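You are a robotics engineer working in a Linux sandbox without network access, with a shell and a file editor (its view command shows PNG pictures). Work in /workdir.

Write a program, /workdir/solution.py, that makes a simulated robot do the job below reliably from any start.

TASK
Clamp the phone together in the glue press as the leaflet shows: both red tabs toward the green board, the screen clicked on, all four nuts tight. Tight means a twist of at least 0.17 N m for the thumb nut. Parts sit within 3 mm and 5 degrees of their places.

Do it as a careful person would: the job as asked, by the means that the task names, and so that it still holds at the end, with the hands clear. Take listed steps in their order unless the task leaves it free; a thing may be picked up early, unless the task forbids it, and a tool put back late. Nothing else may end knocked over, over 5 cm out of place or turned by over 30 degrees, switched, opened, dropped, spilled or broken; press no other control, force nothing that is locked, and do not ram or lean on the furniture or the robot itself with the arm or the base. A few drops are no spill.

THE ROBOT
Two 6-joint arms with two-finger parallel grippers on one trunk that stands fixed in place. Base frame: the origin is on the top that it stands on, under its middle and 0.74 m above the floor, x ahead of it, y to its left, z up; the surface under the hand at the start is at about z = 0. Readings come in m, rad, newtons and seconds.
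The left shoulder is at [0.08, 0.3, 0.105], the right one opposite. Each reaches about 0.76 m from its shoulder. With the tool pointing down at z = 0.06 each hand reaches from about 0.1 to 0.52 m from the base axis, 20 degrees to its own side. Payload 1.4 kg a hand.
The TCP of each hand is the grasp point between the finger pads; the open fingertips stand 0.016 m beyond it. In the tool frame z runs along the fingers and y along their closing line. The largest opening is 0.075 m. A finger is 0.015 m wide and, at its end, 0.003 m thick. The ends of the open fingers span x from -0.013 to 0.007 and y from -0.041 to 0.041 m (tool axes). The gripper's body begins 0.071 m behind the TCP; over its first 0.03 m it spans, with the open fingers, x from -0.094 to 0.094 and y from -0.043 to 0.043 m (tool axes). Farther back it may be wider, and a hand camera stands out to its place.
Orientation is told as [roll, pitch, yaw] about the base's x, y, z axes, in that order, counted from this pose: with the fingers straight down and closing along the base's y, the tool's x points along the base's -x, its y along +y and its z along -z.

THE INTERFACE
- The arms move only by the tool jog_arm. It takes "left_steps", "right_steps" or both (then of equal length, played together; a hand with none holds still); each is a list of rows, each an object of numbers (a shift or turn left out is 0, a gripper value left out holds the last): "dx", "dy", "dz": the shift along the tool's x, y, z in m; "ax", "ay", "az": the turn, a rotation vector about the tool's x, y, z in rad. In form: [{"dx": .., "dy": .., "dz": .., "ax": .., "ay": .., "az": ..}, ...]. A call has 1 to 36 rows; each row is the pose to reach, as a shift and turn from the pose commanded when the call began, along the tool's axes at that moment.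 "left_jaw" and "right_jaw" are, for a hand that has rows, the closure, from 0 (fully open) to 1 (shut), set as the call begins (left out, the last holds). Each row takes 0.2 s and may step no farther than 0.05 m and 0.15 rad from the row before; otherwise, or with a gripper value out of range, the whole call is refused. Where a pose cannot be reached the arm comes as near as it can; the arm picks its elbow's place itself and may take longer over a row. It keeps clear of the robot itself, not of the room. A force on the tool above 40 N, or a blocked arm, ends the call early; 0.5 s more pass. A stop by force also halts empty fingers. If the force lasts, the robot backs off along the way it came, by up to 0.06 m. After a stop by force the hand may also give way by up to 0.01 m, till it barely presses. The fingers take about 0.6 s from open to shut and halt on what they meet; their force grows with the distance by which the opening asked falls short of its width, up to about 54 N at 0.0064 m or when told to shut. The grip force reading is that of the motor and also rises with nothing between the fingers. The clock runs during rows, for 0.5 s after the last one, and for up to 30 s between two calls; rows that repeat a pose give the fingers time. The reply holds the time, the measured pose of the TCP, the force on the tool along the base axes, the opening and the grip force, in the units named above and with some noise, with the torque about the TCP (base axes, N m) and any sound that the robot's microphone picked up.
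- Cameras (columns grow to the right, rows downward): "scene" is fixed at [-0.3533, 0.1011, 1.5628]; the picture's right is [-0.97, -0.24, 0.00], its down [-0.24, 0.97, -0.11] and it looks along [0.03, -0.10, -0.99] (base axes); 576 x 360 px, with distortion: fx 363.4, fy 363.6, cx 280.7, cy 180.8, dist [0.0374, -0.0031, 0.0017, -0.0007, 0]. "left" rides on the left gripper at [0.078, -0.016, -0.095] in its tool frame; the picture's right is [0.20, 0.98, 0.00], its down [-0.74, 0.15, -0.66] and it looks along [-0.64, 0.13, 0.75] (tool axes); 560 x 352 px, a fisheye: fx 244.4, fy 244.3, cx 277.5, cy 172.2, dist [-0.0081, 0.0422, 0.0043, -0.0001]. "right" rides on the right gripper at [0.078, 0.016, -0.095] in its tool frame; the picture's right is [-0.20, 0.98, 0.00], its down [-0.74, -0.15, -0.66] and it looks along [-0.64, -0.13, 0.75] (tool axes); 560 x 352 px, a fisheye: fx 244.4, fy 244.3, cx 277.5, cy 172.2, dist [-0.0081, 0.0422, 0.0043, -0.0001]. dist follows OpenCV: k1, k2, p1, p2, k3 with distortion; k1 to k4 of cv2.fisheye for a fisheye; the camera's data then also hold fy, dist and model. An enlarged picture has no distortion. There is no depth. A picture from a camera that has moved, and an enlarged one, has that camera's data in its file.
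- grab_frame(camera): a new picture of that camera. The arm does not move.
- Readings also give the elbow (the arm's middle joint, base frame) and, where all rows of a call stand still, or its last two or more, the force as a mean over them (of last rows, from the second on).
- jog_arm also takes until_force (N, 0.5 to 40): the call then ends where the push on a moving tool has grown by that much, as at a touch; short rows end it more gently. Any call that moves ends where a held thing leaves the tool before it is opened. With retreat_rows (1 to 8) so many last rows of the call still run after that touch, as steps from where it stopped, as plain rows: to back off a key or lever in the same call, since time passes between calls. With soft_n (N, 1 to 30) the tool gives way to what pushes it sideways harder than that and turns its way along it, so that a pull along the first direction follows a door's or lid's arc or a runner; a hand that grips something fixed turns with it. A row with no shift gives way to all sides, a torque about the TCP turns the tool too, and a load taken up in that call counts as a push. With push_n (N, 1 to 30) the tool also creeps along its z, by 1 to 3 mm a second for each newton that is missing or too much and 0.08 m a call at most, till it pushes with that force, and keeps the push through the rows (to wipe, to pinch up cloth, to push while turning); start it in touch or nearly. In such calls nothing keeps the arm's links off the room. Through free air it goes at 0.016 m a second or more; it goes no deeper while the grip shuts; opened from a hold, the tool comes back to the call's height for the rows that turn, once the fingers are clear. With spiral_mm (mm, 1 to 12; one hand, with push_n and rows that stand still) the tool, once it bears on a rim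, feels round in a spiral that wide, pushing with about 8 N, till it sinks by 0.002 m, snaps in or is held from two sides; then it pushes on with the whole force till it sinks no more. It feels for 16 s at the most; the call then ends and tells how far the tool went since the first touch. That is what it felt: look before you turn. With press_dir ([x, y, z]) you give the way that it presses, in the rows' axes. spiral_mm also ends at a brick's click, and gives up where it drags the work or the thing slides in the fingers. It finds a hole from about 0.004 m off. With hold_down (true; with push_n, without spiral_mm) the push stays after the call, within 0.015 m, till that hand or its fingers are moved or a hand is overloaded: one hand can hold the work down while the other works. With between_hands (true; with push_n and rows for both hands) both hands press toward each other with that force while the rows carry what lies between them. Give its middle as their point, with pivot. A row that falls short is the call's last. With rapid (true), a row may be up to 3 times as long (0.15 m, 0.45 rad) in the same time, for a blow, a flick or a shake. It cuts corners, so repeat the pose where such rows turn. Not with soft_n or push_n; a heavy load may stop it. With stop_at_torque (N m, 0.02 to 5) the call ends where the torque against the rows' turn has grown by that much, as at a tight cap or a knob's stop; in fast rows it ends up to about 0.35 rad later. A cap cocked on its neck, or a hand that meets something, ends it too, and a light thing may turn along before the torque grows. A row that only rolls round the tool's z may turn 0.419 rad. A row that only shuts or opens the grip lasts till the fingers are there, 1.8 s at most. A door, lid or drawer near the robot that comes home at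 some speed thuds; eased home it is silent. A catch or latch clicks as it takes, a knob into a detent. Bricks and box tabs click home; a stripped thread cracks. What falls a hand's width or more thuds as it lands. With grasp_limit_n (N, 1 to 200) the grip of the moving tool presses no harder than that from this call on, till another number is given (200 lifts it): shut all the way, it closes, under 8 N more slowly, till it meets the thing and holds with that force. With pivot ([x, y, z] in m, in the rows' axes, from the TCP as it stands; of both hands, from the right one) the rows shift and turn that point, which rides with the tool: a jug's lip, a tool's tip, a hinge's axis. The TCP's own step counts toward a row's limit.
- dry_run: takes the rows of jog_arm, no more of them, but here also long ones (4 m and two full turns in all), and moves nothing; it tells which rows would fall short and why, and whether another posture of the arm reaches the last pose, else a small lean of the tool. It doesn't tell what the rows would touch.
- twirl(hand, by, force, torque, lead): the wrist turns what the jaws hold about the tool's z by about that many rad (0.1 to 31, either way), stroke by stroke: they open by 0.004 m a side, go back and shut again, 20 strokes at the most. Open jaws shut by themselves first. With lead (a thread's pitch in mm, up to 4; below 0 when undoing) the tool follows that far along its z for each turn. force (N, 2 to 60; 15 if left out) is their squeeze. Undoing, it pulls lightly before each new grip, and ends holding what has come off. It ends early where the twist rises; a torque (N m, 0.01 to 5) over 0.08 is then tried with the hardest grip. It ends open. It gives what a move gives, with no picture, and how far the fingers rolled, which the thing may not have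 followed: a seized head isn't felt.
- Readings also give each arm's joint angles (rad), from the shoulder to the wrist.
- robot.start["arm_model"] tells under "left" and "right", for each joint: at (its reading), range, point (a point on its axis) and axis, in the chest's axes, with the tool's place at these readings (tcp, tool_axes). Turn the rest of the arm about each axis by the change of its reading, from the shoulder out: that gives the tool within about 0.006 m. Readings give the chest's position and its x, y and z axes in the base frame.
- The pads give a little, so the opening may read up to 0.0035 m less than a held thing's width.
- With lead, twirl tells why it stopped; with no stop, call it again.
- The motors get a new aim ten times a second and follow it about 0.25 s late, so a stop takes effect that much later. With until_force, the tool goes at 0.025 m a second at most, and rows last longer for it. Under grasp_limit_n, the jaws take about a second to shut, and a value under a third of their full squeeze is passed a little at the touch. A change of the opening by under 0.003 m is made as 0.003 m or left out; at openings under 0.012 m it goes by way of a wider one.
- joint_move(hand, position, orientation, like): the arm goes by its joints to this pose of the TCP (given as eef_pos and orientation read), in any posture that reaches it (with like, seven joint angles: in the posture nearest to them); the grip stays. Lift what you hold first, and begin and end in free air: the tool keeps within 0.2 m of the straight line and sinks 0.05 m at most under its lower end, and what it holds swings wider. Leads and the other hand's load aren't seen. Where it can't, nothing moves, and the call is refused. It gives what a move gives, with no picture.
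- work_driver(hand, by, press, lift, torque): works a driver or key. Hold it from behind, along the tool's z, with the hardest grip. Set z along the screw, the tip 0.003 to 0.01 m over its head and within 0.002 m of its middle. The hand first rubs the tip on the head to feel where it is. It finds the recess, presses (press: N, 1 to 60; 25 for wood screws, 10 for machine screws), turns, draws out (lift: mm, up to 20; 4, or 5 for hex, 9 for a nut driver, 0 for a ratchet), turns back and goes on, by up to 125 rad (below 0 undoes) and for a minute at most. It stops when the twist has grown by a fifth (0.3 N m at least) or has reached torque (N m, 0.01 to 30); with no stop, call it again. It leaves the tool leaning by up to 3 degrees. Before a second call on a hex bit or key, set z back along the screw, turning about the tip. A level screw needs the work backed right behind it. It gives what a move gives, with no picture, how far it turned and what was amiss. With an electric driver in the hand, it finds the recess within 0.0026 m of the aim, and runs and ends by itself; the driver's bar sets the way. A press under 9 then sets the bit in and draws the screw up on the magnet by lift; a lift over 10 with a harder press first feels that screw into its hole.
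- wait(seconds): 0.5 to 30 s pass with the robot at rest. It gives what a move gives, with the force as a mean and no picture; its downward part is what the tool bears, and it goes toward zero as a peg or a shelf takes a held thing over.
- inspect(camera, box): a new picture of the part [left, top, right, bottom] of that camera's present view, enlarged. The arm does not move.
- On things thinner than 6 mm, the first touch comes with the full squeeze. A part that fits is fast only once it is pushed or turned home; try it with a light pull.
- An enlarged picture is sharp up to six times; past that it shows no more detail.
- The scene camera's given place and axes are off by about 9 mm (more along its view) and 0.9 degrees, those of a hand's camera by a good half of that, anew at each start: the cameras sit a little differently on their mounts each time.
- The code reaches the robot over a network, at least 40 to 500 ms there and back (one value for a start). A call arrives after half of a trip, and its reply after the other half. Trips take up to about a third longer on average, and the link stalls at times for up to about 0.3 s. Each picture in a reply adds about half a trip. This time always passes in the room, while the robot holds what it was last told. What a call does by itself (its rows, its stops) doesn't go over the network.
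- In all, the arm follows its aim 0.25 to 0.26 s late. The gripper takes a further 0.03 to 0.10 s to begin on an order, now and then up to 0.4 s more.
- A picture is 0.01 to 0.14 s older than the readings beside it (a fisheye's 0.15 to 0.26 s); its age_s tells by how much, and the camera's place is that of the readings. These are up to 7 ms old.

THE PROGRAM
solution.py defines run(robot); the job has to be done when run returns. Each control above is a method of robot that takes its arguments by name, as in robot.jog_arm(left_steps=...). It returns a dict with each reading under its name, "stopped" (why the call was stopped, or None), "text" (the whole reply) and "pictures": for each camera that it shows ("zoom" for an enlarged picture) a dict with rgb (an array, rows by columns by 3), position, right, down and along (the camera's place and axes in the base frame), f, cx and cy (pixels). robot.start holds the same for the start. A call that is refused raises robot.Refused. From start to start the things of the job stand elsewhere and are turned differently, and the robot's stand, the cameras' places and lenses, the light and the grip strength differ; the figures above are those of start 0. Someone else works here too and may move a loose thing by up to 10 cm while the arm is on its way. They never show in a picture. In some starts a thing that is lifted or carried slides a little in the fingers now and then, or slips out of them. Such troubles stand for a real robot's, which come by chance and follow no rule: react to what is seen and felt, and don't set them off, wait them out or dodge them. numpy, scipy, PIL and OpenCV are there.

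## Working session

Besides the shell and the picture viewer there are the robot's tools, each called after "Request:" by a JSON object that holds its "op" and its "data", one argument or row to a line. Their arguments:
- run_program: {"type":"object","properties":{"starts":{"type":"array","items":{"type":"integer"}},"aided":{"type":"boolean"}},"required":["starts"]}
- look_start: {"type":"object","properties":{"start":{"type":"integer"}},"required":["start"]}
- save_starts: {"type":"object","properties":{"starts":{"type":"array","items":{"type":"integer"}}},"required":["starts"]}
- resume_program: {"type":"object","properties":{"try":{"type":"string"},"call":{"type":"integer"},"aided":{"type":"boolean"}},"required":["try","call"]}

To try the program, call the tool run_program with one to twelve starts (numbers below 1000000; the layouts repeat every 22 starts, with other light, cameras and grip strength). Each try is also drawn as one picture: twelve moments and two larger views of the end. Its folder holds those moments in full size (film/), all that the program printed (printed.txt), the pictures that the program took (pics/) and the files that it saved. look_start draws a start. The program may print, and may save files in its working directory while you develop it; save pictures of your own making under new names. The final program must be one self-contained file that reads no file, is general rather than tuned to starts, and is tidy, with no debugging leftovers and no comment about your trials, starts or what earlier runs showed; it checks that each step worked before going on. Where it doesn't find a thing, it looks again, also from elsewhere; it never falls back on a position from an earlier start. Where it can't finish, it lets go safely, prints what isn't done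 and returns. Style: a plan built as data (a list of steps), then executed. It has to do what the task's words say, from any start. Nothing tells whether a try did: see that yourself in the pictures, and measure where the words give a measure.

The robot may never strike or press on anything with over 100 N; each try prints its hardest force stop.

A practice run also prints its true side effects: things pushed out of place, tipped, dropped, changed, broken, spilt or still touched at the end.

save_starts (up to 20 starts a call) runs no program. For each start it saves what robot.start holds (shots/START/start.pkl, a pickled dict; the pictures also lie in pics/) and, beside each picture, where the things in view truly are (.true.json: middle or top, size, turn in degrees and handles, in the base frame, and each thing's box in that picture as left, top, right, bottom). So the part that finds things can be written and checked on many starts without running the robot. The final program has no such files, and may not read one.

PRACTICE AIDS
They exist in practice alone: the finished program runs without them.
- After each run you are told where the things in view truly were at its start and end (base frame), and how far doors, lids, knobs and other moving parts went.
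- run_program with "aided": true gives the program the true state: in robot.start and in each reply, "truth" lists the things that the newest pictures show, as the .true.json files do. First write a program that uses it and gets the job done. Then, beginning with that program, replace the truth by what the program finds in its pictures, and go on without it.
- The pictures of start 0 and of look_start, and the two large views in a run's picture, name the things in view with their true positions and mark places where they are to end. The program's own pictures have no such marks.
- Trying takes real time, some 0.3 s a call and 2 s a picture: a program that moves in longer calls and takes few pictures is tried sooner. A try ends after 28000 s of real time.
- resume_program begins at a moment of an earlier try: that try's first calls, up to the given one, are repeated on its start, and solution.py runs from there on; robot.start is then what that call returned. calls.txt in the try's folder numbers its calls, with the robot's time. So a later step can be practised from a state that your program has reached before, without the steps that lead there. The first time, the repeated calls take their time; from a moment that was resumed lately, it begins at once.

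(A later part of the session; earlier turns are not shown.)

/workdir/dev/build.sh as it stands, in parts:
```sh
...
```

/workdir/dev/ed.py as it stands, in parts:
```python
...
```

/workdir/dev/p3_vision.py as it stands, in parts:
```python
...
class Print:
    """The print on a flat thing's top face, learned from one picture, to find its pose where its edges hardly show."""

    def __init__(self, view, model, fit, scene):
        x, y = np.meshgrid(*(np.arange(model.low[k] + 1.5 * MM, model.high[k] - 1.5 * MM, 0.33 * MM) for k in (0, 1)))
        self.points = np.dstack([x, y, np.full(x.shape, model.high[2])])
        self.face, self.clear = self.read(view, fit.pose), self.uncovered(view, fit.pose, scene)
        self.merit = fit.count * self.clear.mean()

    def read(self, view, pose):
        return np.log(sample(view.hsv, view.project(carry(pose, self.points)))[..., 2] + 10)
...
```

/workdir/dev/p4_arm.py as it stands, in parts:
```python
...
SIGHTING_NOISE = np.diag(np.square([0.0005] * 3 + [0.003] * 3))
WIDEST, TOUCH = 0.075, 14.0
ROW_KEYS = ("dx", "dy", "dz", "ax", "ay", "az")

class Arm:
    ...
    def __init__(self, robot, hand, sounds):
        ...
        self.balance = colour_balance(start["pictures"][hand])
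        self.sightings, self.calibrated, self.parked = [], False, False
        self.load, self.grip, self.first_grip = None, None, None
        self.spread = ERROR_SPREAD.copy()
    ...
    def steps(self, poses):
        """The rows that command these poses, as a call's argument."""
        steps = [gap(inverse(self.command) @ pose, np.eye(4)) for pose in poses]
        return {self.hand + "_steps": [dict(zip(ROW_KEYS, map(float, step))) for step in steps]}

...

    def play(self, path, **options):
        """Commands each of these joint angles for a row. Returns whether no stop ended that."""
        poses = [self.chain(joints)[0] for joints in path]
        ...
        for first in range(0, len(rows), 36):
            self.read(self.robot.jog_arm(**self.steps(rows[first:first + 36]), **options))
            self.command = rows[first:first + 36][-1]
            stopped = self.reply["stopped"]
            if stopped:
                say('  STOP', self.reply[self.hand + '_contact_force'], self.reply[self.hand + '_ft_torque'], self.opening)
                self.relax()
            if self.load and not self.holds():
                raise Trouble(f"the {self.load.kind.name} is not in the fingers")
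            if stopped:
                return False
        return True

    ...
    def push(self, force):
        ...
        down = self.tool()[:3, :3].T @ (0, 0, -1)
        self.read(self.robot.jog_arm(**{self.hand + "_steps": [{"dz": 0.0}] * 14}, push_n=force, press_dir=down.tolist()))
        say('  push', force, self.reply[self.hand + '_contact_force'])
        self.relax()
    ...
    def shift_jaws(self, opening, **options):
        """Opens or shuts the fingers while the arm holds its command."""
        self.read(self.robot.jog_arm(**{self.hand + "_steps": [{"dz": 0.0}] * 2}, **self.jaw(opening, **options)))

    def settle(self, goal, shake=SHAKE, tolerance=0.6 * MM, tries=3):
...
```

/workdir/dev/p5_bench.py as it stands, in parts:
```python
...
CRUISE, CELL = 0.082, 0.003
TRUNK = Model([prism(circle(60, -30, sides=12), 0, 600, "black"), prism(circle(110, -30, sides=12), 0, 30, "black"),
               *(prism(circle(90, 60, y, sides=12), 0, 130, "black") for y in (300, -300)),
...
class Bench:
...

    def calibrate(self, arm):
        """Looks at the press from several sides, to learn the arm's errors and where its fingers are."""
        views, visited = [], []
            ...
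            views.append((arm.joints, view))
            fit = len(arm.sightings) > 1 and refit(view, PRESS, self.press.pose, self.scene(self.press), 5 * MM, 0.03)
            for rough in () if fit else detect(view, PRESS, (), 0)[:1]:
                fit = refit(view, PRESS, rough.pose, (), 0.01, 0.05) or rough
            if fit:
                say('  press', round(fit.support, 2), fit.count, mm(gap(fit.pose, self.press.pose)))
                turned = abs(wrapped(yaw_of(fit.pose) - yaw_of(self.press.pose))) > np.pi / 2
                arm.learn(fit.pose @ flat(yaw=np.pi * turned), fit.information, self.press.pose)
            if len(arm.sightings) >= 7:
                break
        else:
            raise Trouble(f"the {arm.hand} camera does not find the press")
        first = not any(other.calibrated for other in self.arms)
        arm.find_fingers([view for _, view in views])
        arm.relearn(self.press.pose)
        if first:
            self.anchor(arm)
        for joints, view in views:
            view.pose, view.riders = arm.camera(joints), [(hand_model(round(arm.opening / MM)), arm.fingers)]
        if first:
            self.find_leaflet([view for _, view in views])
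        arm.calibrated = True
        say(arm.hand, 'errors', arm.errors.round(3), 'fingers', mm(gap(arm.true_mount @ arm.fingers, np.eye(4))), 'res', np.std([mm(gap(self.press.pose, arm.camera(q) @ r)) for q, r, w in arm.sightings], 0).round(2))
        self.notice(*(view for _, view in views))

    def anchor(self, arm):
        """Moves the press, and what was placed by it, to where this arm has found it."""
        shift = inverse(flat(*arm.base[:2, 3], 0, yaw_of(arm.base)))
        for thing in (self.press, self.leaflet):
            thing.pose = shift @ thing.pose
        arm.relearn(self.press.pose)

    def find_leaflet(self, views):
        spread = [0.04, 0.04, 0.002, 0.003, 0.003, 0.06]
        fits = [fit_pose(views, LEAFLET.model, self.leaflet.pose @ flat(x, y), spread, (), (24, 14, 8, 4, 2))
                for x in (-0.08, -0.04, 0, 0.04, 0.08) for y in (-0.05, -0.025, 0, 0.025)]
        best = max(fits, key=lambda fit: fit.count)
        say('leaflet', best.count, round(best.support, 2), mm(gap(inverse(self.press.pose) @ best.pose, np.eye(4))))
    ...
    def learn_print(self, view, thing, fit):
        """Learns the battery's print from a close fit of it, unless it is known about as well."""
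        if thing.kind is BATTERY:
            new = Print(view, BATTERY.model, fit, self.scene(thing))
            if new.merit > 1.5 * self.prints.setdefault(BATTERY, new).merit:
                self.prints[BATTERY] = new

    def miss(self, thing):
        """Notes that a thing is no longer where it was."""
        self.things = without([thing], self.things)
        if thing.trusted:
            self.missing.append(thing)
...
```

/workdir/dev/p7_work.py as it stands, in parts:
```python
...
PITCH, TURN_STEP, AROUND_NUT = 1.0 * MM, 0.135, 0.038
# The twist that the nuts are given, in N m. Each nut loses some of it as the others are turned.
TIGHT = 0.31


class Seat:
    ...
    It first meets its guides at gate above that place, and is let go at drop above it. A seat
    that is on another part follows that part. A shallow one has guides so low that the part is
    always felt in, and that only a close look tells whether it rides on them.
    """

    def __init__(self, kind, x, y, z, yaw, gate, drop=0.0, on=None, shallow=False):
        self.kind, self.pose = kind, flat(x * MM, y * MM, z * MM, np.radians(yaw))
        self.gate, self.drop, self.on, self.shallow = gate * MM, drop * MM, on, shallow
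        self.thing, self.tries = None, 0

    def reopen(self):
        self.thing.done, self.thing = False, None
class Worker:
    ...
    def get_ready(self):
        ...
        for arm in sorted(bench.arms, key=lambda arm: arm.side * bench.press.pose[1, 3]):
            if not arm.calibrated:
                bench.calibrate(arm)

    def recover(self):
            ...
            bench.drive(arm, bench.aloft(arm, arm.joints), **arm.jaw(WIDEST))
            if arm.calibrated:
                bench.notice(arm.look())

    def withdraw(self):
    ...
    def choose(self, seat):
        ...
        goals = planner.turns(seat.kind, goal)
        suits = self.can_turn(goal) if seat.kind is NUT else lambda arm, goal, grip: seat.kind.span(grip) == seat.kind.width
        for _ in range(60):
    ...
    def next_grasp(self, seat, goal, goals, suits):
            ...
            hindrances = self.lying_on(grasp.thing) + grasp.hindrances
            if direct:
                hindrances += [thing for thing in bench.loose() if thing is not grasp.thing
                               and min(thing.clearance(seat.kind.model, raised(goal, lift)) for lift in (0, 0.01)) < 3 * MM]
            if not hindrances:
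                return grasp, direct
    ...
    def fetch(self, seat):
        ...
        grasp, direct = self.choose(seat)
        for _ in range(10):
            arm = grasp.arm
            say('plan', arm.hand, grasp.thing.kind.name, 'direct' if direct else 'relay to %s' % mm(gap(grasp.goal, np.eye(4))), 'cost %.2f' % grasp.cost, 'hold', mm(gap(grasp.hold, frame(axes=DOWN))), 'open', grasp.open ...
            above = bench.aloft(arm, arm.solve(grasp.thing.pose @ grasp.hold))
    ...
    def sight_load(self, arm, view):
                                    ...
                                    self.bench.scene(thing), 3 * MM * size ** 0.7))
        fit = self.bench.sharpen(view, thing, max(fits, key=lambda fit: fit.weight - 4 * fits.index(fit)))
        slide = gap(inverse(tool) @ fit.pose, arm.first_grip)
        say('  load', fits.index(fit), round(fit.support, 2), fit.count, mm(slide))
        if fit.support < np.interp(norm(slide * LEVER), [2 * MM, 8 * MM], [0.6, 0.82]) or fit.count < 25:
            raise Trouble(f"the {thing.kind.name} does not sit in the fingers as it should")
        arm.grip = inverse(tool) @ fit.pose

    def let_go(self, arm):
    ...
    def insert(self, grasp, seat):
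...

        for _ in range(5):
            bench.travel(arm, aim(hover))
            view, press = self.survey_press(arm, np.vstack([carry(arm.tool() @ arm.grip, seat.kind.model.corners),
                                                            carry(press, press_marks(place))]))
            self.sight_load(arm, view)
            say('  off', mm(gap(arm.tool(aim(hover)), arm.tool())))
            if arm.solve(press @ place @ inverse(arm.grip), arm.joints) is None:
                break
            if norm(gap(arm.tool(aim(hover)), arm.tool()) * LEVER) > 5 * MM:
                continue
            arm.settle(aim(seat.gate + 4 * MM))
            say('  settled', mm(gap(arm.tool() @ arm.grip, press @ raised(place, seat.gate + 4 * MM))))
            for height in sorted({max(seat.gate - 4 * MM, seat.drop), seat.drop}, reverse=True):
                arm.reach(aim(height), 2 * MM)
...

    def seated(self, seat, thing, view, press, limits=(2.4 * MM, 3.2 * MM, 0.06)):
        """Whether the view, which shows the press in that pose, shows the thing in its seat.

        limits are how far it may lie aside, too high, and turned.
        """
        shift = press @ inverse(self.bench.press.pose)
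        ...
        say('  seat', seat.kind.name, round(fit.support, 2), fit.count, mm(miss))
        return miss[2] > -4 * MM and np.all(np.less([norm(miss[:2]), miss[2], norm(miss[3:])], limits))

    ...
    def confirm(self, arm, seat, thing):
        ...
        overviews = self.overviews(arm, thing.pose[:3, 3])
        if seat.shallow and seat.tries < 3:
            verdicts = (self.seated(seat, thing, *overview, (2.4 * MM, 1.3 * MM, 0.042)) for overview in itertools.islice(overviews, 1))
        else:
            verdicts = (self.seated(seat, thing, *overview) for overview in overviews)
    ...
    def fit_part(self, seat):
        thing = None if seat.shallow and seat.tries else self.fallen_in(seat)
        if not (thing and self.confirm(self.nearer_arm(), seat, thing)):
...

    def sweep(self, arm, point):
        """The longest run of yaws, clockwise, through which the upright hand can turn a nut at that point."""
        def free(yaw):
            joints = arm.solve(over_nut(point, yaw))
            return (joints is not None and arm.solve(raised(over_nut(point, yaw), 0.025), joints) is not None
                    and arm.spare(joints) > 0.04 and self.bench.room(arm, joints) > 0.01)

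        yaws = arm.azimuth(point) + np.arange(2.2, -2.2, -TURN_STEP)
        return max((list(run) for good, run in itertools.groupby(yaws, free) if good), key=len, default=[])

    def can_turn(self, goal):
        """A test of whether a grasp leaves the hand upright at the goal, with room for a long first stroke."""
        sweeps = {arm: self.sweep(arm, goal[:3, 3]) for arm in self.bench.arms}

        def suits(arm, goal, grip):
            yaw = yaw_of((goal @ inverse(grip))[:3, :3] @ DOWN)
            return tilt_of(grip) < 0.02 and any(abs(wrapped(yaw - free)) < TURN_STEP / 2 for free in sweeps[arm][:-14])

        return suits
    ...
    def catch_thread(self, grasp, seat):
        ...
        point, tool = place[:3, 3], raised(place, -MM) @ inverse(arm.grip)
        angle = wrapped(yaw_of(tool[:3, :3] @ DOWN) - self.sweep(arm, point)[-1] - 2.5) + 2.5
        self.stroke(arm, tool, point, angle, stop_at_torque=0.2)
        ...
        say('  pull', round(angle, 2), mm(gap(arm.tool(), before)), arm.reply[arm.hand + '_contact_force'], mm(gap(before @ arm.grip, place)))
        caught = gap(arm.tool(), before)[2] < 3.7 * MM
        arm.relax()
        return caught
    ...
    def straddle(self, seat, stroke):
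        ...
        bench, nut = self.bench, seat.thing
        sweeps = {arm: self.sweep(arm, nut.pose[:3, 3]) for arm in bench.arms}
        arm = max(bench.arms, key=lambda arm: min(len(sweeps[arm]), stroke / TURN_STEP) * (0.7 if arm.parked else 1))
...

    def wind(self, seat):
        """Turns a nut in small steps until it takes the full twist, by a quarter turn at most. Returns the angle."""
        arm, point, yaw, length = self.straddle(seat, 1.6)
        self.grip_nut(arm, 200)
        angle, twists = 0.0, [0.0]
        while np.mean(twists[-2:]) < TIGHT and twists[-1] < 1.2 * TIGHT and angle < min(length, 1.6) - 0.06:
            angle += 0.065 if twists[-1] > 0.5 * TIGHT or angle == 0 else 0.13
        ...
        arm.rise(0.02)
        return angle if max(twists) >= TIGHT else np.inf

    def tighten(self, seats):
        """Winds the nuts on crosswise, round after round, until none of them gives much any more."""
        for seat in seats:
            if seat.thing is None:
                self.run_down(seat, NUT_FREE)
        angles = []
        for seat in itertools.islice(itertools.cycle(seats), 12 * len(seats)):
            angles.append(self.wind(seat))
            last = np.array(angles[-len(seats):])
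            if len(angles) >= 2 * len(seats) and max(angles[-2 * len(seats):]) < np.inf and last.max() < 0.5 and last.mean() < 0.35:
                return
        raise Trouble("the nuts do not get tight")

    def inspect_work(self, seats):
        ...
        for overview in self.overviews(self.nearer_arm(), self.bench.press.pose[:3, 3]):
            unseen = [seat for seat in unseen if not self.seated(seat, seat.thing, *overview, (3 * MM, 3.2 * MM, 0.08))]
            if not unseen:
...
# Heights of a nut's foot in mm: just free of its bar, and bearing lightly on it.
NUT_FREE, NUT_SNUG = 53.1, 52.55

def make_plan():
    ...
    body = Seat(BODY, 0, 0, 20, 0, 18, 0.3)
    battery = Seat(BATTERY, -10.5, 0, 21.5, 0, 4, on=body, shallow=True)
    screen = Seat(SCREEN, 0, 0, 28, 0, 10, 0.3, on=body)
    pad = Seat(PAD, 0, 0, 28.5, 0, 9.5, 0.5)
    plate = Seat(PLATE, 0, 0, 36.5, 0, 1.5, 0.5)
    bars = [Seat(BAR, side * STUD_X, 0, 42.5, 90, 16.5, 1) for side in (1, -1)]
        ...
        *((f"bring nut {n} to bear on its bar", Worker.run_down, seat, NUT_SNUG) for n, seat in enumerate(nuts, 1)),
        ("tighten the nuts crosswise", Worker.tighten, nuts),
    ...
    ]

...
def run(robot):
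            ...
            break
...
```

View /workdir/runs/022_start15/film.png

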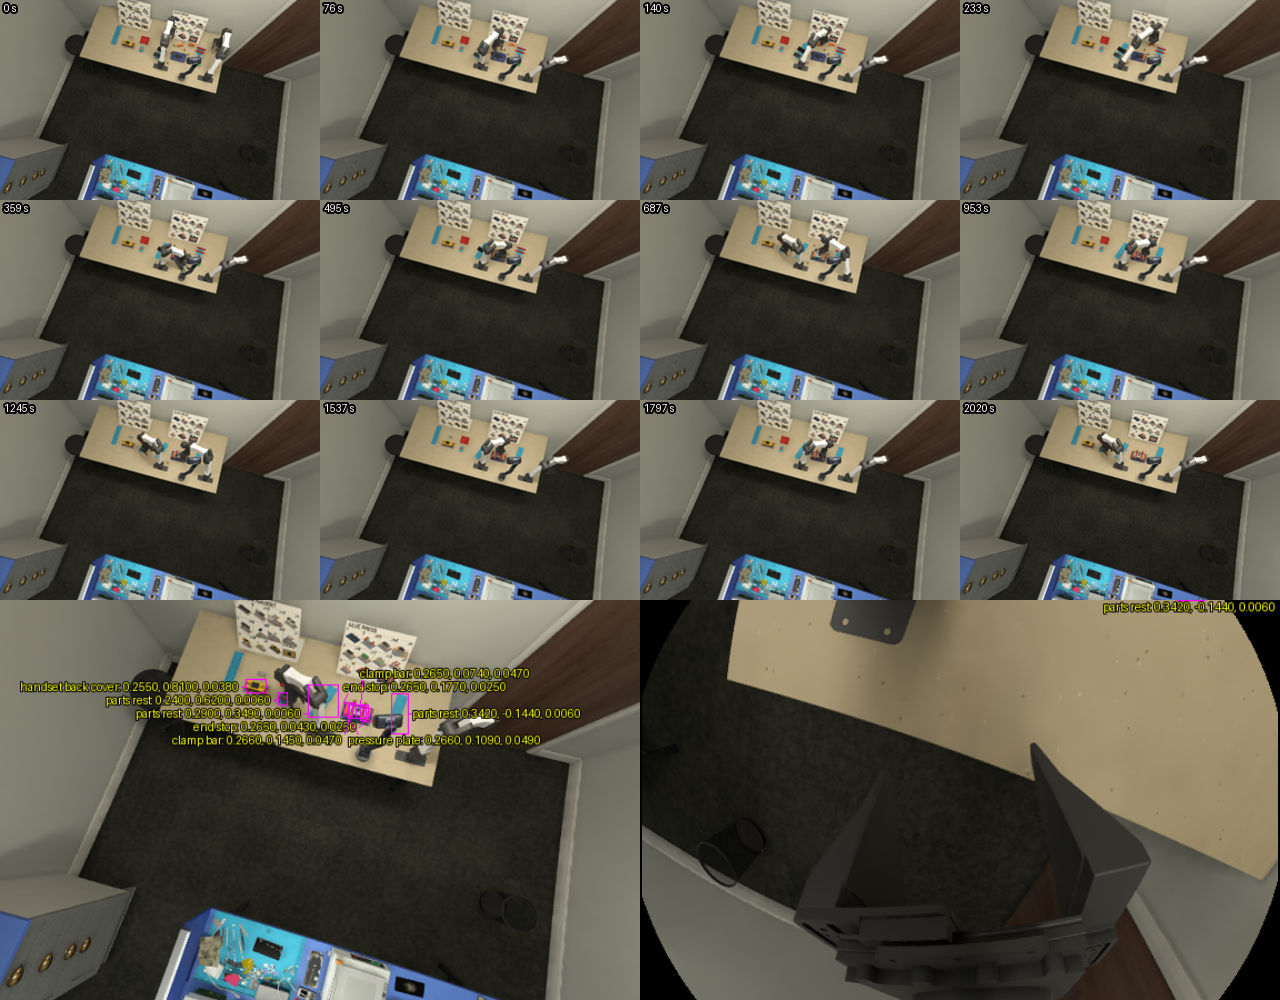

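```bash
cd /workdir; cp -r dev tmp/dev_bak3; cd dev; python - <<'E'
from ed import sub
sub('p5_bench.py', """            fit = len(arm.sightings) > 1 and refit(view, PRESS, self.press.pose, self.scene(self.press), 5 * MM, 0.03)
            for rough in () if fit else detect(view, PRESS, (), 0)[:1]:
                fit = refit(view, PRESS, rough.pose, (), 0.01, 0.05) or rough
            if fit:
                say('  press', round(fit.support, 2), fit.count, mm(gap(fit.pose, self.press.pose)))
                turned = abs(wrapped(yaw_of(fit.pose) - yaw_of(self.press.pose))) > np.pi / 2
                arm.learn(fit.pose @ flat(yaw=np.pi * turned), fit.information, self.press.pose)
            if len(arm.sightings) >= 7:
                break
""", """            fit = self.spot_press(view)
            if fit:
                say('  press', round(fit.support, 2), fit.count, mm(gap(fit.pose, self.press.pose)))
                arm.learn(fit.pose, fit.information, self.press.pose)
            if min(len(arm.sightings), len(views)) >= 7:
                break
""")
sub('p5_bench.py', """    def calibrate(self, arm):
""", """    def spot_press(self, view):
        \"\"\"Fits the press in a picture from a hand whose place is only roughly known. None if it doesn't show.\"\"\"
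        fits = []
        for shift in sorted(itertools.product(0.025 * np.arange(-2, 3), repeat=2), key=norm):
            fits.append(fit_pose([view], PRESS.model, flat(*shift) @ self.press.pose, [0.02] * 3 + [0.06] * 3, (),
                                 (30, 20, 14, 9, 5, 3, 2)))
            if fits[-1].support > 0.8 and fits[-1].count > 200:
                break
        best = max(fits, key=lambda fit: fit.count * fit.support)
        return best if best.support > 0.72 and best.count > 200 else None

    def calibrate(self, arm):
""")
E
cd ../tmp; cat > t46.py <<'E'
from t41 import *
PY={15:.11,19:.21,6:.06,9:.01,3:.11,4:.11,13:.06}
for run in sys.argv[1:]:
    s=int(run.split('start')[1]); log,vs=calib_views(run); R=Logged(None,log,None); b=Bench(R); b.find_press()
    TP=flat(.265,PY[s],0,-np.pi/2) if s!=7 else flat(.3355,.1733,0,-np.radians(135))
    def err(P): 
        E=P@inverse(TP); return np.r_[(carry(E,np.array([[-.03,0,0],[.08,.3,0],[.08,-.3,0]]))-[[-.03,0,0],[.08,.3,0],[.08,-.3,0]])[:,:2].ravel()*1e3,np.degrees(yaw_of(E))].round()
    out=[err(b.press.pose)]
    for arm in b.arms:
        for reply,pic in vs[arm.hand][:7]:
            arm.read(reply); view=View(pic,arm.camera(),arm.balance,[(hand_model(round(arm.opening/MM)),arm.fingers)])
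            f=b.spot_press(view)
            if f: arm.learn(f.pose,f.information,b.press.pose)
        res=np.std([mm(gap(b.press.pose, arm.camera(q) @ r)) for q, r, w in arm.sightings], 0).round(2)
        out.append(err(inverse(flat(*arm.base[:2, 3], 0, yaw_of(arm.base)))@b.press.pose)); 
    S=np.array([carry(a.base,a.points[0]) for a in b.arms]); N=np.array([a.points[0] for a in b.arms])
    yaw=np.arctan2(*(S[0]-S[1])[1::-1])-np.pi/2; T=flat(*S.mean(0)[:2],0,yaw)@flat(*-N.mean(0)[:2])
    print(s,'scene',out[0],'left',out[1],'right',out[2],'both',err(inverse(T)@b.press.pose),'base %.0f'%(norm(S[0]-S[1])*1e3-600),res)
E
python t46.py 022_start7 022_start3 022_start13 022_start15 022_start6 022_start19 022_start9 022_start4
```

```text
7 scene [-19. -11. -31.  -7.  -7.  -7.   2.] left [14. -2.  4.  1. 23.  1.  2.] right [ 6. -8. -5. -4. 17. -4.  2.] both [11. -4.  4. -2. 17. -2.  1.] base -6 [0.61 0.6  0.33 0.25 0.28 0.17]
3 scene [21. -2. 21. -2. 21. -2. -0.] left [ 8. -1.  8. -1.  7. -1. -0.] right [-2. -5. -2. -5. -2. -5. -0.] both [ 3. -2.  8. -4. -2. -4. -1.] base -4 [0.82 0.54 0.32 0.16 0.34 0.19]
13 scene [  0. -23.   1. -23.  -0. -23.  -0.] left [15.  0. 16. -0. 14. -0. -0.] right [7. 2. 6. 2. 7. 2. 0.] both [11.  2. 16.  1.  7.  1. -1.] base 2 [0.53 0.55 0.58 0.16 0.19 0.14]
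15 scene [-31.  -6. -26.  -8. -36.  -8.  -1.] left [13. -1. 19. -3.  8. -3. -1.] right [ 0.  1.  3.  0. -2.  0. -1.] both [ 8.  2. 19. -2. -2. -2. -2.] base 3 [0.61 0.45 0.36 0.08 0.17 0.15]
6 scene [  9.   8.  35.  -3. -18.  -1.  -5.] left [-34.   4. -12.  -5. -57.  -3.  -4.] right [34.  2. 54. -6. 13. -5. -4.] both [  1.  -7. -12.  -3.  14.  -2.   2.] base 2 [0.45 0.43 0.48 0.09 0.17 0.07]
19 scene [-11.   3.  -7.   2. -16.   2.  -1.] left [-11.   2.  -7.   1. -14.   1.  -1.] right [21. -1. 22. -2. 19. -2. -0.] both [ 6. -4. -7.  0. 19.  1.  2.] base -2 [0.64 0.44 0.72 0.24 0.17 0.11]
9 scene [30. 27. 33. 26. 27. 26. -1.] left [17.  6. 19.  5. 14.  5. -0.] right [-5. -2. -2. -3. -8. -3. -1.] both [ 6.  5. 19. -0. -8.  0. -3.] base -8 [0.25 0.56 0.53 0.1  0.17 0.09]
4 scene [ 5. -4.  2. -4.  8. -3.  1.] left [5. 1. 3. 2. 7. 2. 0.] right [ 7. -1.  4.  0. 10.  0.  1.] both [ 7.  0.  3.  1. 10.  1.  1.] base -2 [0.73 0.46 0.35 0.16 0.18 0.17]
```

```bash
cd /workdir; python - <<'E'
import sys; sys.path.insert(0,'/workdir/dev'); from lab import *; import lab, glob
for d in sorted(glob.glob('/workdir/runs/022_start*/')):
    log=pickle.load(open(d+'log.pkl','rb')); seen={}
    for n,e in enumerate(log):
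        if isinstance(e[2],str): continue
        for t in truth_at(log,n) if e[2].get('truth') is not None else []:
            if t['name'] in NAMES: continue
            c=np.array(t.get('centre') or t.get('top') or t.get('middle')); old=seen.setdefault(t['name'],[])
            near=[o for o in old if norm(o-c)<.06]
            if not near: old.append(c)
            elif norm(near[0]-c)>.0015: print(d[-9:],n,t['name'],near[0],c,e[2].get('right_eef_pos'),e[2].get('left_eef_pos')); near[0][:]=c
E
grep -h "on the robot\|(hand on\|arm on" runs/022*/say.txt | cut -c1-200; grep -h "stopped in" runs/022*/say.txt | sed 's/.*hand)://' | cut -c1-90 | sort | uniq -c
```

```text
2_start7/ 609 leaflet [ 0.573 -0.064  0.133] [ 0.579 -0.061  0.133] [0.3673, -0.224, 0.1083] [0.1623, 0.4634, 0.1134]
#128 jog_arm stopped in row 5 (left hand): the force on the tool changed by as much as was asked (hand on the robot's body) 
     27  the force on the tool changed by as much as was asked 
      1  the force on the tool changed by as much as was asked (hand on the robot's body) 
      4  the held thing left the tool 
      2  the torque grew by the amount asked 
      2  the torque grew by the amount asked pop
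```

```bash
cd /workdir/dev; python - <<'E'
from ed import sub
# --- arm
sub('p4_arm.py', """        self.sightings, self.calibrated, self.parked = [], False, False
""", """        self.sightings, self.first_views, self.parked = [], [], False
""")
sub('p4_arm.py', """    def play(self, path, **options):
""", """    def jog(self, poses, **options):
        \"\"\"Commands each of these poses for a row. Returns whether no stop ended that.\"\"\"
        self.read(self.robot.jog_arm(**self.steps(poses), **options))
        self.command, stopped = poses[-1], self.reply["stopped"]
        if stopped or "out of reach" in self.reply["text"]:
            say('  STOP', self.reply[self.hand + '_contact_force'], self.reply[self.hand + '_ft_torque'], self.opening)
            self.relax()
        return not stopped

    def play(self, path, **options):
""")
sub('p4_arm.py', """            self.read(self.robot.jog_arm(**self.steps(rows[first:first + 36]), **options))
            self.command = rows[first:first + 36][-1]
            stopped = self.reply["stopped"]
            if stopped:
                say('  STOP', self.reply[self.hand + '_contact_force'], self.reply[self.hand + '_ft_torque'], self.opening)
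                self.relax()
            if self.load and not self.holds():
                raise Trouble(f"the {self.load.kind.name} is not in the fingers")
            if stopped:
                return False
""", """            free = self.jog(rows[first:first + 36], **options)
            if self.load and not self.holds():
                raise Trouble(f"the {self.load.kind.name} is not in the fingers")
            if not free:
                return False
""")
sub('p4_arm.py', """        self.read(self.robot.jog_arm(**{self.hand + "_steps": [{"dz": 0.0}] * 14}, push_n=force, press_dir=down.tolist()))
""", """        self.jog([self.command] * 14, push_n=force, press_dir=down.tolist())
""")
sub('p4_arm.py', """        self.read(self.robot.jog_arm(**{self.hand + "_steps": [{"dz": 0.0}] * 2}, **self.jaw(opening, **options)))
""", """        self.jog([self.command] * 2, **self.jaw(opening, **options))
""")
sub('p4_arm.py', """        steps = [gap(inverse(self.command) @ pose, np.eye(4)) for pose in poses]
""", """        steps = [gap(inverse(self.command) @ pose, np.eye(4)).round(7) for pose in poses]
""")
# --- bench
sub('p5_bench.py', "prism(circle(60, -30, sides=12), 0, 600", "prism(circle(84, -30, sides=12), 0, 600")
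sub('p5_bench.py', """        first = not any(other.calibrated for other in self.arms)
        arm.find_fingers([view for _, view in views])
        arm.relearn(self.press.pose)
        if first:
            self.anchor(arm)
        for joints, view in views:
            view.pose, view.riders = arm.camera(joints), [(hand_model(round(arm.opening / MM)), arm.fingers)]
        if first:
            self.find_leaflet([view for _, view in views])
        arm.calibrated = True
""", """        arm.find_fingers([view for _, view in views])
        arm.first_views = views
        self.find_leaflet()
""")
sub('p5_bench.py', """        self.notice(*(view for _, view in views))

    def anchor(self, arm):
        \"\"\"Moves the press, and what was placed by it, to where this arm has found it.\"\"\"
        shift = inverse(flat(*arm.base[:2, 3], 0, yaw_of(arm.base)))
        for thing in (self.press, self.leaflet):
            thing.pose = shift @ thing.pose
        arm.relearn(self.press.pose)

    def find_leaflet(self, views):
        spread = [0.04, 0.04, 0.002, 0.003, 0.003, 0.06]
        fits = [fit_pose(views, LEAFLET.model, self.leaflet.pose @ flat(x, y), spread, (), (24, 14, 8, 4, 2))
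                for x in (-0.08, -0.04, 0, 0.04, 0.08) for y in (-0.05, -0.025, 0, 0.025)]
""", """
    def first_views(self):
        \"\"\"The pictures that the arms have learned from, placed by all that they have learned.\"\"\"
        for arm in self.arms:
            arm.relearn(self.press.pose)
            for joints, view in arm.first_views:
                view.pose, view.riders = arm.camera(joints), [(hand_model(round(WIDEST / MM)), arm.fingers)]
        return [view for arm in self.arms for _, view in arm.first_views]

    def anchor(self):
        \"\"\"Moves the press and the leaflet to where the two shoulders put them.\"\"\"
        left, right = (carry(arm.base, arm.points[0])[:2] for arm in self.arms)
        seen = flat(*(left + right) / 2, 0, np.arctan2(*(left - right)[::-1]) - np.pi / 2)
        for thing in (self.press, self.leaflet):
            thing.pose = flat(self.arms[0].points[0, 0]) @ inverse(seen) @ thing.pose
        say('anchor', mm(gap(self.press.pose, np.eye(4))))

    def find_leaflet(self):
        views, spread = self.first_views(), [0.04, 0.04, 0.002, 0.003, 0.003, 0.06]
        fits = [fit_pose(views, LEAFLET.model, self.leaflet.pose @ flat(x, y), spread, (), (24, 14, 8, 4, 2))
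                for x in (-0.08, -0.04, 0, 0.04, 0.08) for y in (-0.05, -0.025, 0, 0.025)]
""")
sub('p5_bench.py', """        \"\"\"Learns the battery's print from a close fit of it, unless it is known about as well.\"\"\"
        if thing.kind is BATTERY:
            new = Print(view, BATTERY.model, fit, self.scene(thing))
            if new.merit > 1.5 * self.prints.setdefault(BATTERY, new).merit:
                self.prints[BATTERY] = new
""", """        \"\"\"Learns the battery's print from a close fit of it, unless it is known about as well.\"\"\"
        if thing.kind is BATTERY:
            new = Print(view, BATTERY.model, fit, self.scene(thing))
            old = self.prints.setdefault(BATTERY, new)
            if (new.sound, new.merit) > (old.sound, 1.5 * old.merit):
                self.prints[BATTERY] = new

    def knows_well(self, kind):
        return kind not in self.prints or self.prints[kind].sound
""")
sub('p3_vision.py', """    \"\"\"The print on a flat thing's top face, learned from one picture, to find its pose where its edges hardly show.\"\"\"
""", """    \"\"\"The print on a flat thing's top face, learned from one picture, to find its pose where its edges hardly show.

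    It is sound if the thing lay flat on the table then, since only there is its pose seen well enough.
    \"\"\"
""")
sub('p3_vision.py', """        self.merit = fit.count * self.clear.mean()
""", """        self.merit = fit.count * self.clear.mean()
        self.sound = bool(tilt_of(fit.pose) < 0.04 and fit.pose[2, 3] < 6 * MM and self.merit > 90)
""")
# --- work
sub('p7_work.py', """            if not arm.calibrated:
                bench.calibrate(arm)
""", """            if not arm.first_views:
                bench.calibrate(arm)
        bench.anchor()
        bench.notice(*bench.first_views())
""")
sub('p7_work.py', """            if arm.calibrated:
                bench.notice(arm.look())
""", """            if all(each.first_views for each in bench.arms):
                bench.notice(arm.look())
""")
sub('p7_work.py', """        for _ in range(10):
            arm = grasp.arm
""", """        for number in range(10):
            arm = grasp.arm
""")
sub('p7_work.py', """                if direct:
                    return grasp
                self.set_aside(arm, grasp.goal)
""", """                if direct and (bench.knows_well(seat.kind) or seat.tries or number > 3):
                    return grasp
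                self.set_aside(arm, self.planner.resting_place(arm) if direct else grasp.goal)
""")
sub('p7_work.py', """        fit = self.bench.sharpen(view, thing, max(fits, key=lambda fit: fit.weight - 4 * fits.index(fit)))
        slide = gap(inverse(tool) @ fit.pose, arm.first_grip)
        say('  load', fits.index(fit), round(fit.support, 2), fit.count, mm(slide))
        if fit.support < np.interp(norm(slide * LEVER), [2 * MM, 8 * MM], [0.6, 0.82]) or fit.count < 25:
            raise Trouble(f"the {thing.kind.name} does not sit in the fingers as it should")
        arm.grip = inverse(tool) @ fit.pose
""", """        for fit in sorted(fits, key=lambda fit: 4 * fits.index(fit) - fit.weight):
            slide = gap(inverse(tool) @ self.bench.sharpen(view, thing, fit).pose, arm.first_grip)
            say('  load', fits.index(fit), round(fit.support, 2), fit.count, mm(slide))
            if fit.support > np.interp(norm(slide * LEVER), [2 * MM, 8 * MM], [0.6, 0.82]) and fit.count >= 25:
                arm.grip = inverse(tool) @ fit.pose
                return
        raise Trouble(f"the {thing.kind.name} does not sit in the fingers as it should")
""")
E
grep -n "calibrated" p*.py
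```

```text
(no output)
```

```bash
cd /workdir/dev; python - <<'E'
from ed import sub
sub('p7_work.py', """        for fit in sorted(fits, key=lambda fit: 4 * fits.index(fit) - fit.weight):
""", """        ranked = sorted(fits, key=lambda fit: 4 * fits.index(fit) - fit.weight)
        for fit in ranked if thing.kind in self.bench.prints else ranked[:1]:
""")
sub('p7_work.py', """# The twist that the nuts are given, in N m. Each nut loses some of it as the others are turned.
TIGHT = 0.31
""", """# The twists that the nuts are given first and last, in N m. Each nut loses some of it as the others are turned.
FIRM, TIGHT = 0.17, 0.31
""")
sub('p7_work.py', """    that is on another part follows that part. A shallow one has guides so low that the part is
    always felt in, and that only a close look tells whether it rides on them.
    \"\"\"

    def __init__(self, kind, x, y, z, yaw, gate, drop=0.0, on=None, shallow=False):
        self.kind, self.pose = kind, flat(x * MM, y * MM, z * MM, np.radians(yaw))
        self.gate, self.drop, self.on, self.shallow = gate * MM, drop * MM, on, shallow
        self.thing, self.tries = None, 0
""", """    that is on another part follows that part. A shallow one has guides so low that the part is
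    always felt in. Where the guides don't ensure a good fit, strict tells how far the part may
    lie aside, too high and turned before it is laid anew.
    \"\"\"

    def __init__(self, kind, x, y, z, yaw, gate, drop=0.0, on=None, shallow=False, strict=None):
        self.kind, self.pose = kind, flat(x * MM, y * MM, z * MM, np.radians(yaw))
        self.gate, self.drop, self.on, self.shallow, self.strict = gate * MM, drop * MM, on, shallow, strict
        self.thing, self.tries, self.sweeps = None, 0, {}
""")
sub('p7_work.py', "self.can_turn(goal) if", "self.can_turn(seat) if")
sub('p7_work.py', """        for _ in range(5):
            bench.travel(arm, aim(hover))
            view, press = self.survey_press(arm, np.vstack([carry(arm.tool() @ arm.grip, seat.kind.model.corners),
                                                            carry(press, press_marks(place))]))
            self.sight_load(arm, view)
            say('  off', mm(gap(arm.tool(aim(hover)), arm.tool())))
            if arm.solve(press @ place @ inverse(arm.grip), arm.joints) is None:
                break
            if norm(gap(arm.tool(aim(hover)), arm.tool()) * LEVER) > 5 * MM:
                continue
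            arm.settle(aim(seat.gate + 4 * MM))
            say('  settled', mm(gap(arm.tool() @ arm.grip, press @ raised(place, seat.gate + 4 * MM))))
""", """        def sighted_miss(height):
            nonlocal press
            view, press = self.survey_press(arm, np.vstack([carry(arm.tool() @ arm.grip, seat.kind.model.corners),
                                                            carry(press, press_marks(place))]))
            self.sight_load(arm, view)
            say('  off', mm(gap(arm.tool(aim(height)), arm.tool())))
            return gap(arm.tool(aim(height)), arm.tool()) * LEVER

        for _ in range(5):
            bench.travel(arm, aim(hover))
            miss = sighted_miss(hover)
            if arm.solve(press @ place @ inverse(arm.grip), arm.joints) is None:
                break
            if norm(miss) > 5 * MM:
                continue
            for _ in range(3):
                arm.settle(aim(seat.gate + 4 * MM))
                say('  settled', mm(gap(arm.tool() @ arm.grip, press @ raised(place, seat.gate + 4 * MM))))
                if not seat.strict or norm(np.delete(sighted_miss(seat.gate + 4 * MM), 2)) < 1.2 * MM:
                    break
""")
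sub('p7_work.py', """    def seated(self, seat, thing, view, press, limits=(2.4 * MM, 3.2 * MM, 0.06)):
""", """    def seated(self, seat, thing, view, press, limits=(2.4, 3.2, 3.5)):
""")
sub('p7_work.py', """        limits are how far it may lie aside, too high, and turned.
""", """        limits are how far it may lie aside, too high (mm) and turned (degrees).
""")
sub('p7_work.py', """np.all(np.less([norm(miss[:2]), miss[2], norm(miss[3:])], limits))""",
 """np.all(np.less([norm(miss[:2]) / MM, miss[2] / MM, np.degrees(norm(miss[3:]))], limits))""")
sub('p7_work.py', """        if seat.shallow and seat.tries < 3:
            verdicts = (self.seated(seat, thing, *overview, (2.4 * MM, 1.3 * MM, 0.042)) for overview in itertools.islice(overviews, 1))
""", """        if seat.strict and seat.tries < 4:
            verdicts = (self.seated(seat, thing, *overview, seat.strict) for overview in itertools.islice(overviews, 1))
""")
sub('p7_work.py', "thing = None if seat.shallow and seat.tries else", "thing = None if seat.strict and seat.tries else")
sub('p7_work.py', """    def sweep(self, arm, point):
        \"\"\"The longest run of yaws, clockwise, through which the upright hand can turn a nut at that point.\"\"\"
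        def free(yaw):
            joints = arm.solve(over_nut(point, yaw))
            return (joints is not None and arm.solve(raised(over_nut(point, yaw), 0.025), joints) is not None
                    and arm.spare(joints) > 0.04 and self.bench.room(arm, joints) > 0.01)

        yaws = arm.azimuth(point) + np.arange(2.2, -2.2, -TURN_STEP)
        return max((list(run) for good, run in itertools.groupby(yaws, free) if good), key=len, default=[])

    def can_turn(self, goal):
        \"\"\"A test of whether a grasp leaves the hand upright at the goal, with room for a long first stroke.\"\"\"
        sweeps = {arm: self.sweep(arm, goal[:3, 3]) for arm in self.bench.arms}

        def suits(arm, goal, grip):
            yaw = yaw_of((goal @ inverse(grip))[:3, :3] @ DOWN)
            return tilt_of(grip) < 0.02 and any(abs(wrapped(yaw - free)) < TURN_STEP / 2 for free in sweeps[arm][:-14])
""", """    def sweep(self, arm, seat):
        \"\"\"The longest run of yaws, clockwise, through which the upright hand can turn the seat's nut.\"\"\"
        bench, point = self.bench, carry(self.bench.press.pose @ seat.pose, (0, 0, -5 * MM))

        def free(yaw):
            tool = over_nut(point, yaw)
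            joints = arm.solve(tool)
            return (joints is not None and arm.solve(raised(tool, 0.028), joints) is not None and arm.spare(joints) > 0.04
                    and bench.outer_room(arm, joints) > 0.01 and bench.inner_room(arm, joints) > -0.01 and bench.allows(arm, tool))

        if arm not in seat.sweeps:
            yaws = arm.azimuth(point) + np.arange(2.2, -2.2, -TURN_STEP)
            seat.sweeps[arm] = max((list(run) for good, run in itertools.groupby(yaws, free) if good), key=len, default=[])
            say('  sweep', arm.hand, len(seat.sweeps[arm]))
        return seat.sweeps[arm]

    def can_turn(self, seat):
        \"\"\"A test of whether a grasp leaves the hand upright at the seat, with room for a long first stroke.\"\"\"
        sweeps = {arm: self.sweep(arm, seat) for arm in self.bench.arms}
        stroke = np.clip(max(map(len, sweeps.values())) - 4, 3, 14)

        def suits(arm, goal, grip):
            yaw = yaw_of((goal @ inverse(grip))[:3, :3] @ DOWN)
            return tilt_of(grip) < 0.02 and any(abs(wrapped(yaw - free)) < TURN_STEP / 2 for free in sweeps[arm][:-stroke])
""")
sub('p7_work.py', "self.sweep(arm, point)[-1] - 2.5)", "self.sweep(arm, seat)[-1] - 2.5)")
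sub('p7_work.py', """        caught = gap(arm.tool(), before)[2] < 3.7 * MM
""", """        caught = STIFFNESS * gap(arm.tool(), before)[2] < -arm.reply[arm.hand + "_contact_force"][2]
""")
sub('p4_arm.py', "WIDEST, TOUCH = 0.075, 14.0\n", "WIDEST, TOUCH, STIFFNESS = 0.075, 14.0, 2000.0\n")
sub('p7_work.py', "sweeps = {arm: self.sweep(arm, nut.pose[:3, 3]) for arm in bench.arms}", "sweeps = {arm: self.sweep(arm, seat) for arm in bench.arms}")
sub('p7_work.py', """    def wind(self, seat):
        \"\"\"Turns a nut in small steps until it takes the full twist, by a quarter turn at most. Returns the angle.\"\"\"
""", """    def wind(self, seat, twist):
        \"\"\"Turns a nut in small steps until it takes the twist. Returns the angle, or inf if a quarter turn was too little.\"\"\"
""")
sub('p7_work.py', "np.mean(twists[-2:]) < TIGHT and twists[-1] < 1.2 * TIGHT and", "np.mean(twists[-2:]) < twist and twists[-1] < twist + 0.06 and")
sub('p7_work.py', "return angle if max(twists) >= TIGHT else np.inf", "return angle if max(twists) >= twist else np.inf")
sub('p7_work.py', """    def tighten(self, seats):
        \"\"\"Winds the nuts on crosswise, round after round, until none of them gives much any more.\"\"\"
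        for seat in seats:
            if seat.thing is None:
                self.run_down(seat, NUT_FREE)
        angles = []
        for seat in itertools.islice(itertools.cycle(seats), 12 * len(seats)):
            angles.append(self.wind(seat))
            last = np.array(angles[-len(seats):])
            if len(angles) >= 2 * len(seats) and max(angles[-2 * len(seats):]) < np.inf and last.max() < 0.5 and last.mean() < 0.35:
                return
        raise Trouble("the nuts do not get tight")
""", """    def rounds(self, seats, twist):
        \"\"\"Winds the nuts on crosswise. After each, yields the angles by which all four have last given.\"\"\"
        angles = np.full(len(seats), np.inf)
        for seat in seats:
            if seat.thing is None:
                self.run_down(seat, NUT_FREE)
        for _, (k, seat) in itertools.product(range(10), enumerate(seats)):
            angles[k] = self.wind(seat, twist)
            yield angles

    def make_firm(self, seats):
        if not any(angles.max() < np.inf for angles in self.rounds(seats, FIRM)):
            raise Trouble("the nuts do not come to bear")

    def tighten(self, seats):
        \"\"\"Goes round until no nut gives much any more, and the screen holds under the even load.\"\"\"
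        if not any(angles.max() < 0.5 and angles.mean() < 0.3 and self.clicked() for angles in self.rounds(seats, TIGHT)):
            raise Trouble("the nuts do not get tight on a closed phone")
""")
sub('p7_work.py', "*overview, (3 * MM, 3.2 * MM, 0.08))]", "*overview, (3, 3.2, 4.5))]")
sub('p7_work.py', "NUT_FREE, NUT_SNUG = 53.1, 52.55", "NUT_FREE, NUT_SNUG = 53.3, 52.8")
sub('p7_work.py', "on=body, shallow=True)", "on=body, shallow=True, strict=(2.4, 1.3, 2.4))")
sub('p7_work.py', "pad = Seat(PAD, 0, 0, 28.5, 0, 9.5, 0.5)", "pad = Seat(PAD, 0, 0, 28.5, 0, 9.5, 0.5, strict=(2.0, 3.2, 3.5))")
sub('p7_work.py', "plate = Seat(PLATE, 0, 0, 36.5, 0, 1.5, 0.5)", "plate = Seat(PLATE, 0, 0, 36.5, 0, 1.5, 0.5, strict=(1.6, 3.2, 3))")
sub('p7_work.py', """        ("tighten the nuts crosswise", Worker.tighten, nuts),
        ("look the work over", Worker.inspect_work, [*stops, plate, *bars]),
""", """        ("make the nuts firm, crosswise", Worker.make_firm, nuts),
        ("tighten the nuts, crosswise", Worker.tighten, nuts),
        ("look the work over", Worker.inspect_work, [*stops, plate]),
""")
sub('p7_work.py', "*arguments, tries=6, mend", "*arguments, tries=8, mend")
sub('full.py', "tries=6", "tries=8")
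E
cd ..; dev/build.sh dev/full.py; python tmp/undef.py solution.py; python - <<'E'
import sys; sys.path.insert(0,'/workdir/dev'); from lab import *; import lab
log=load('022_start7')
logged_run(None, lambda r: Worker(r).bench.find_press(), old=log)
E
```

```text
undefined set()
unused {'persistent_load', '__getattr__', 'resumed_run', 'persistent_id'}
unknown attrs set()
unread attrs {'owner'}
[#0 t=0 r=1] end
```

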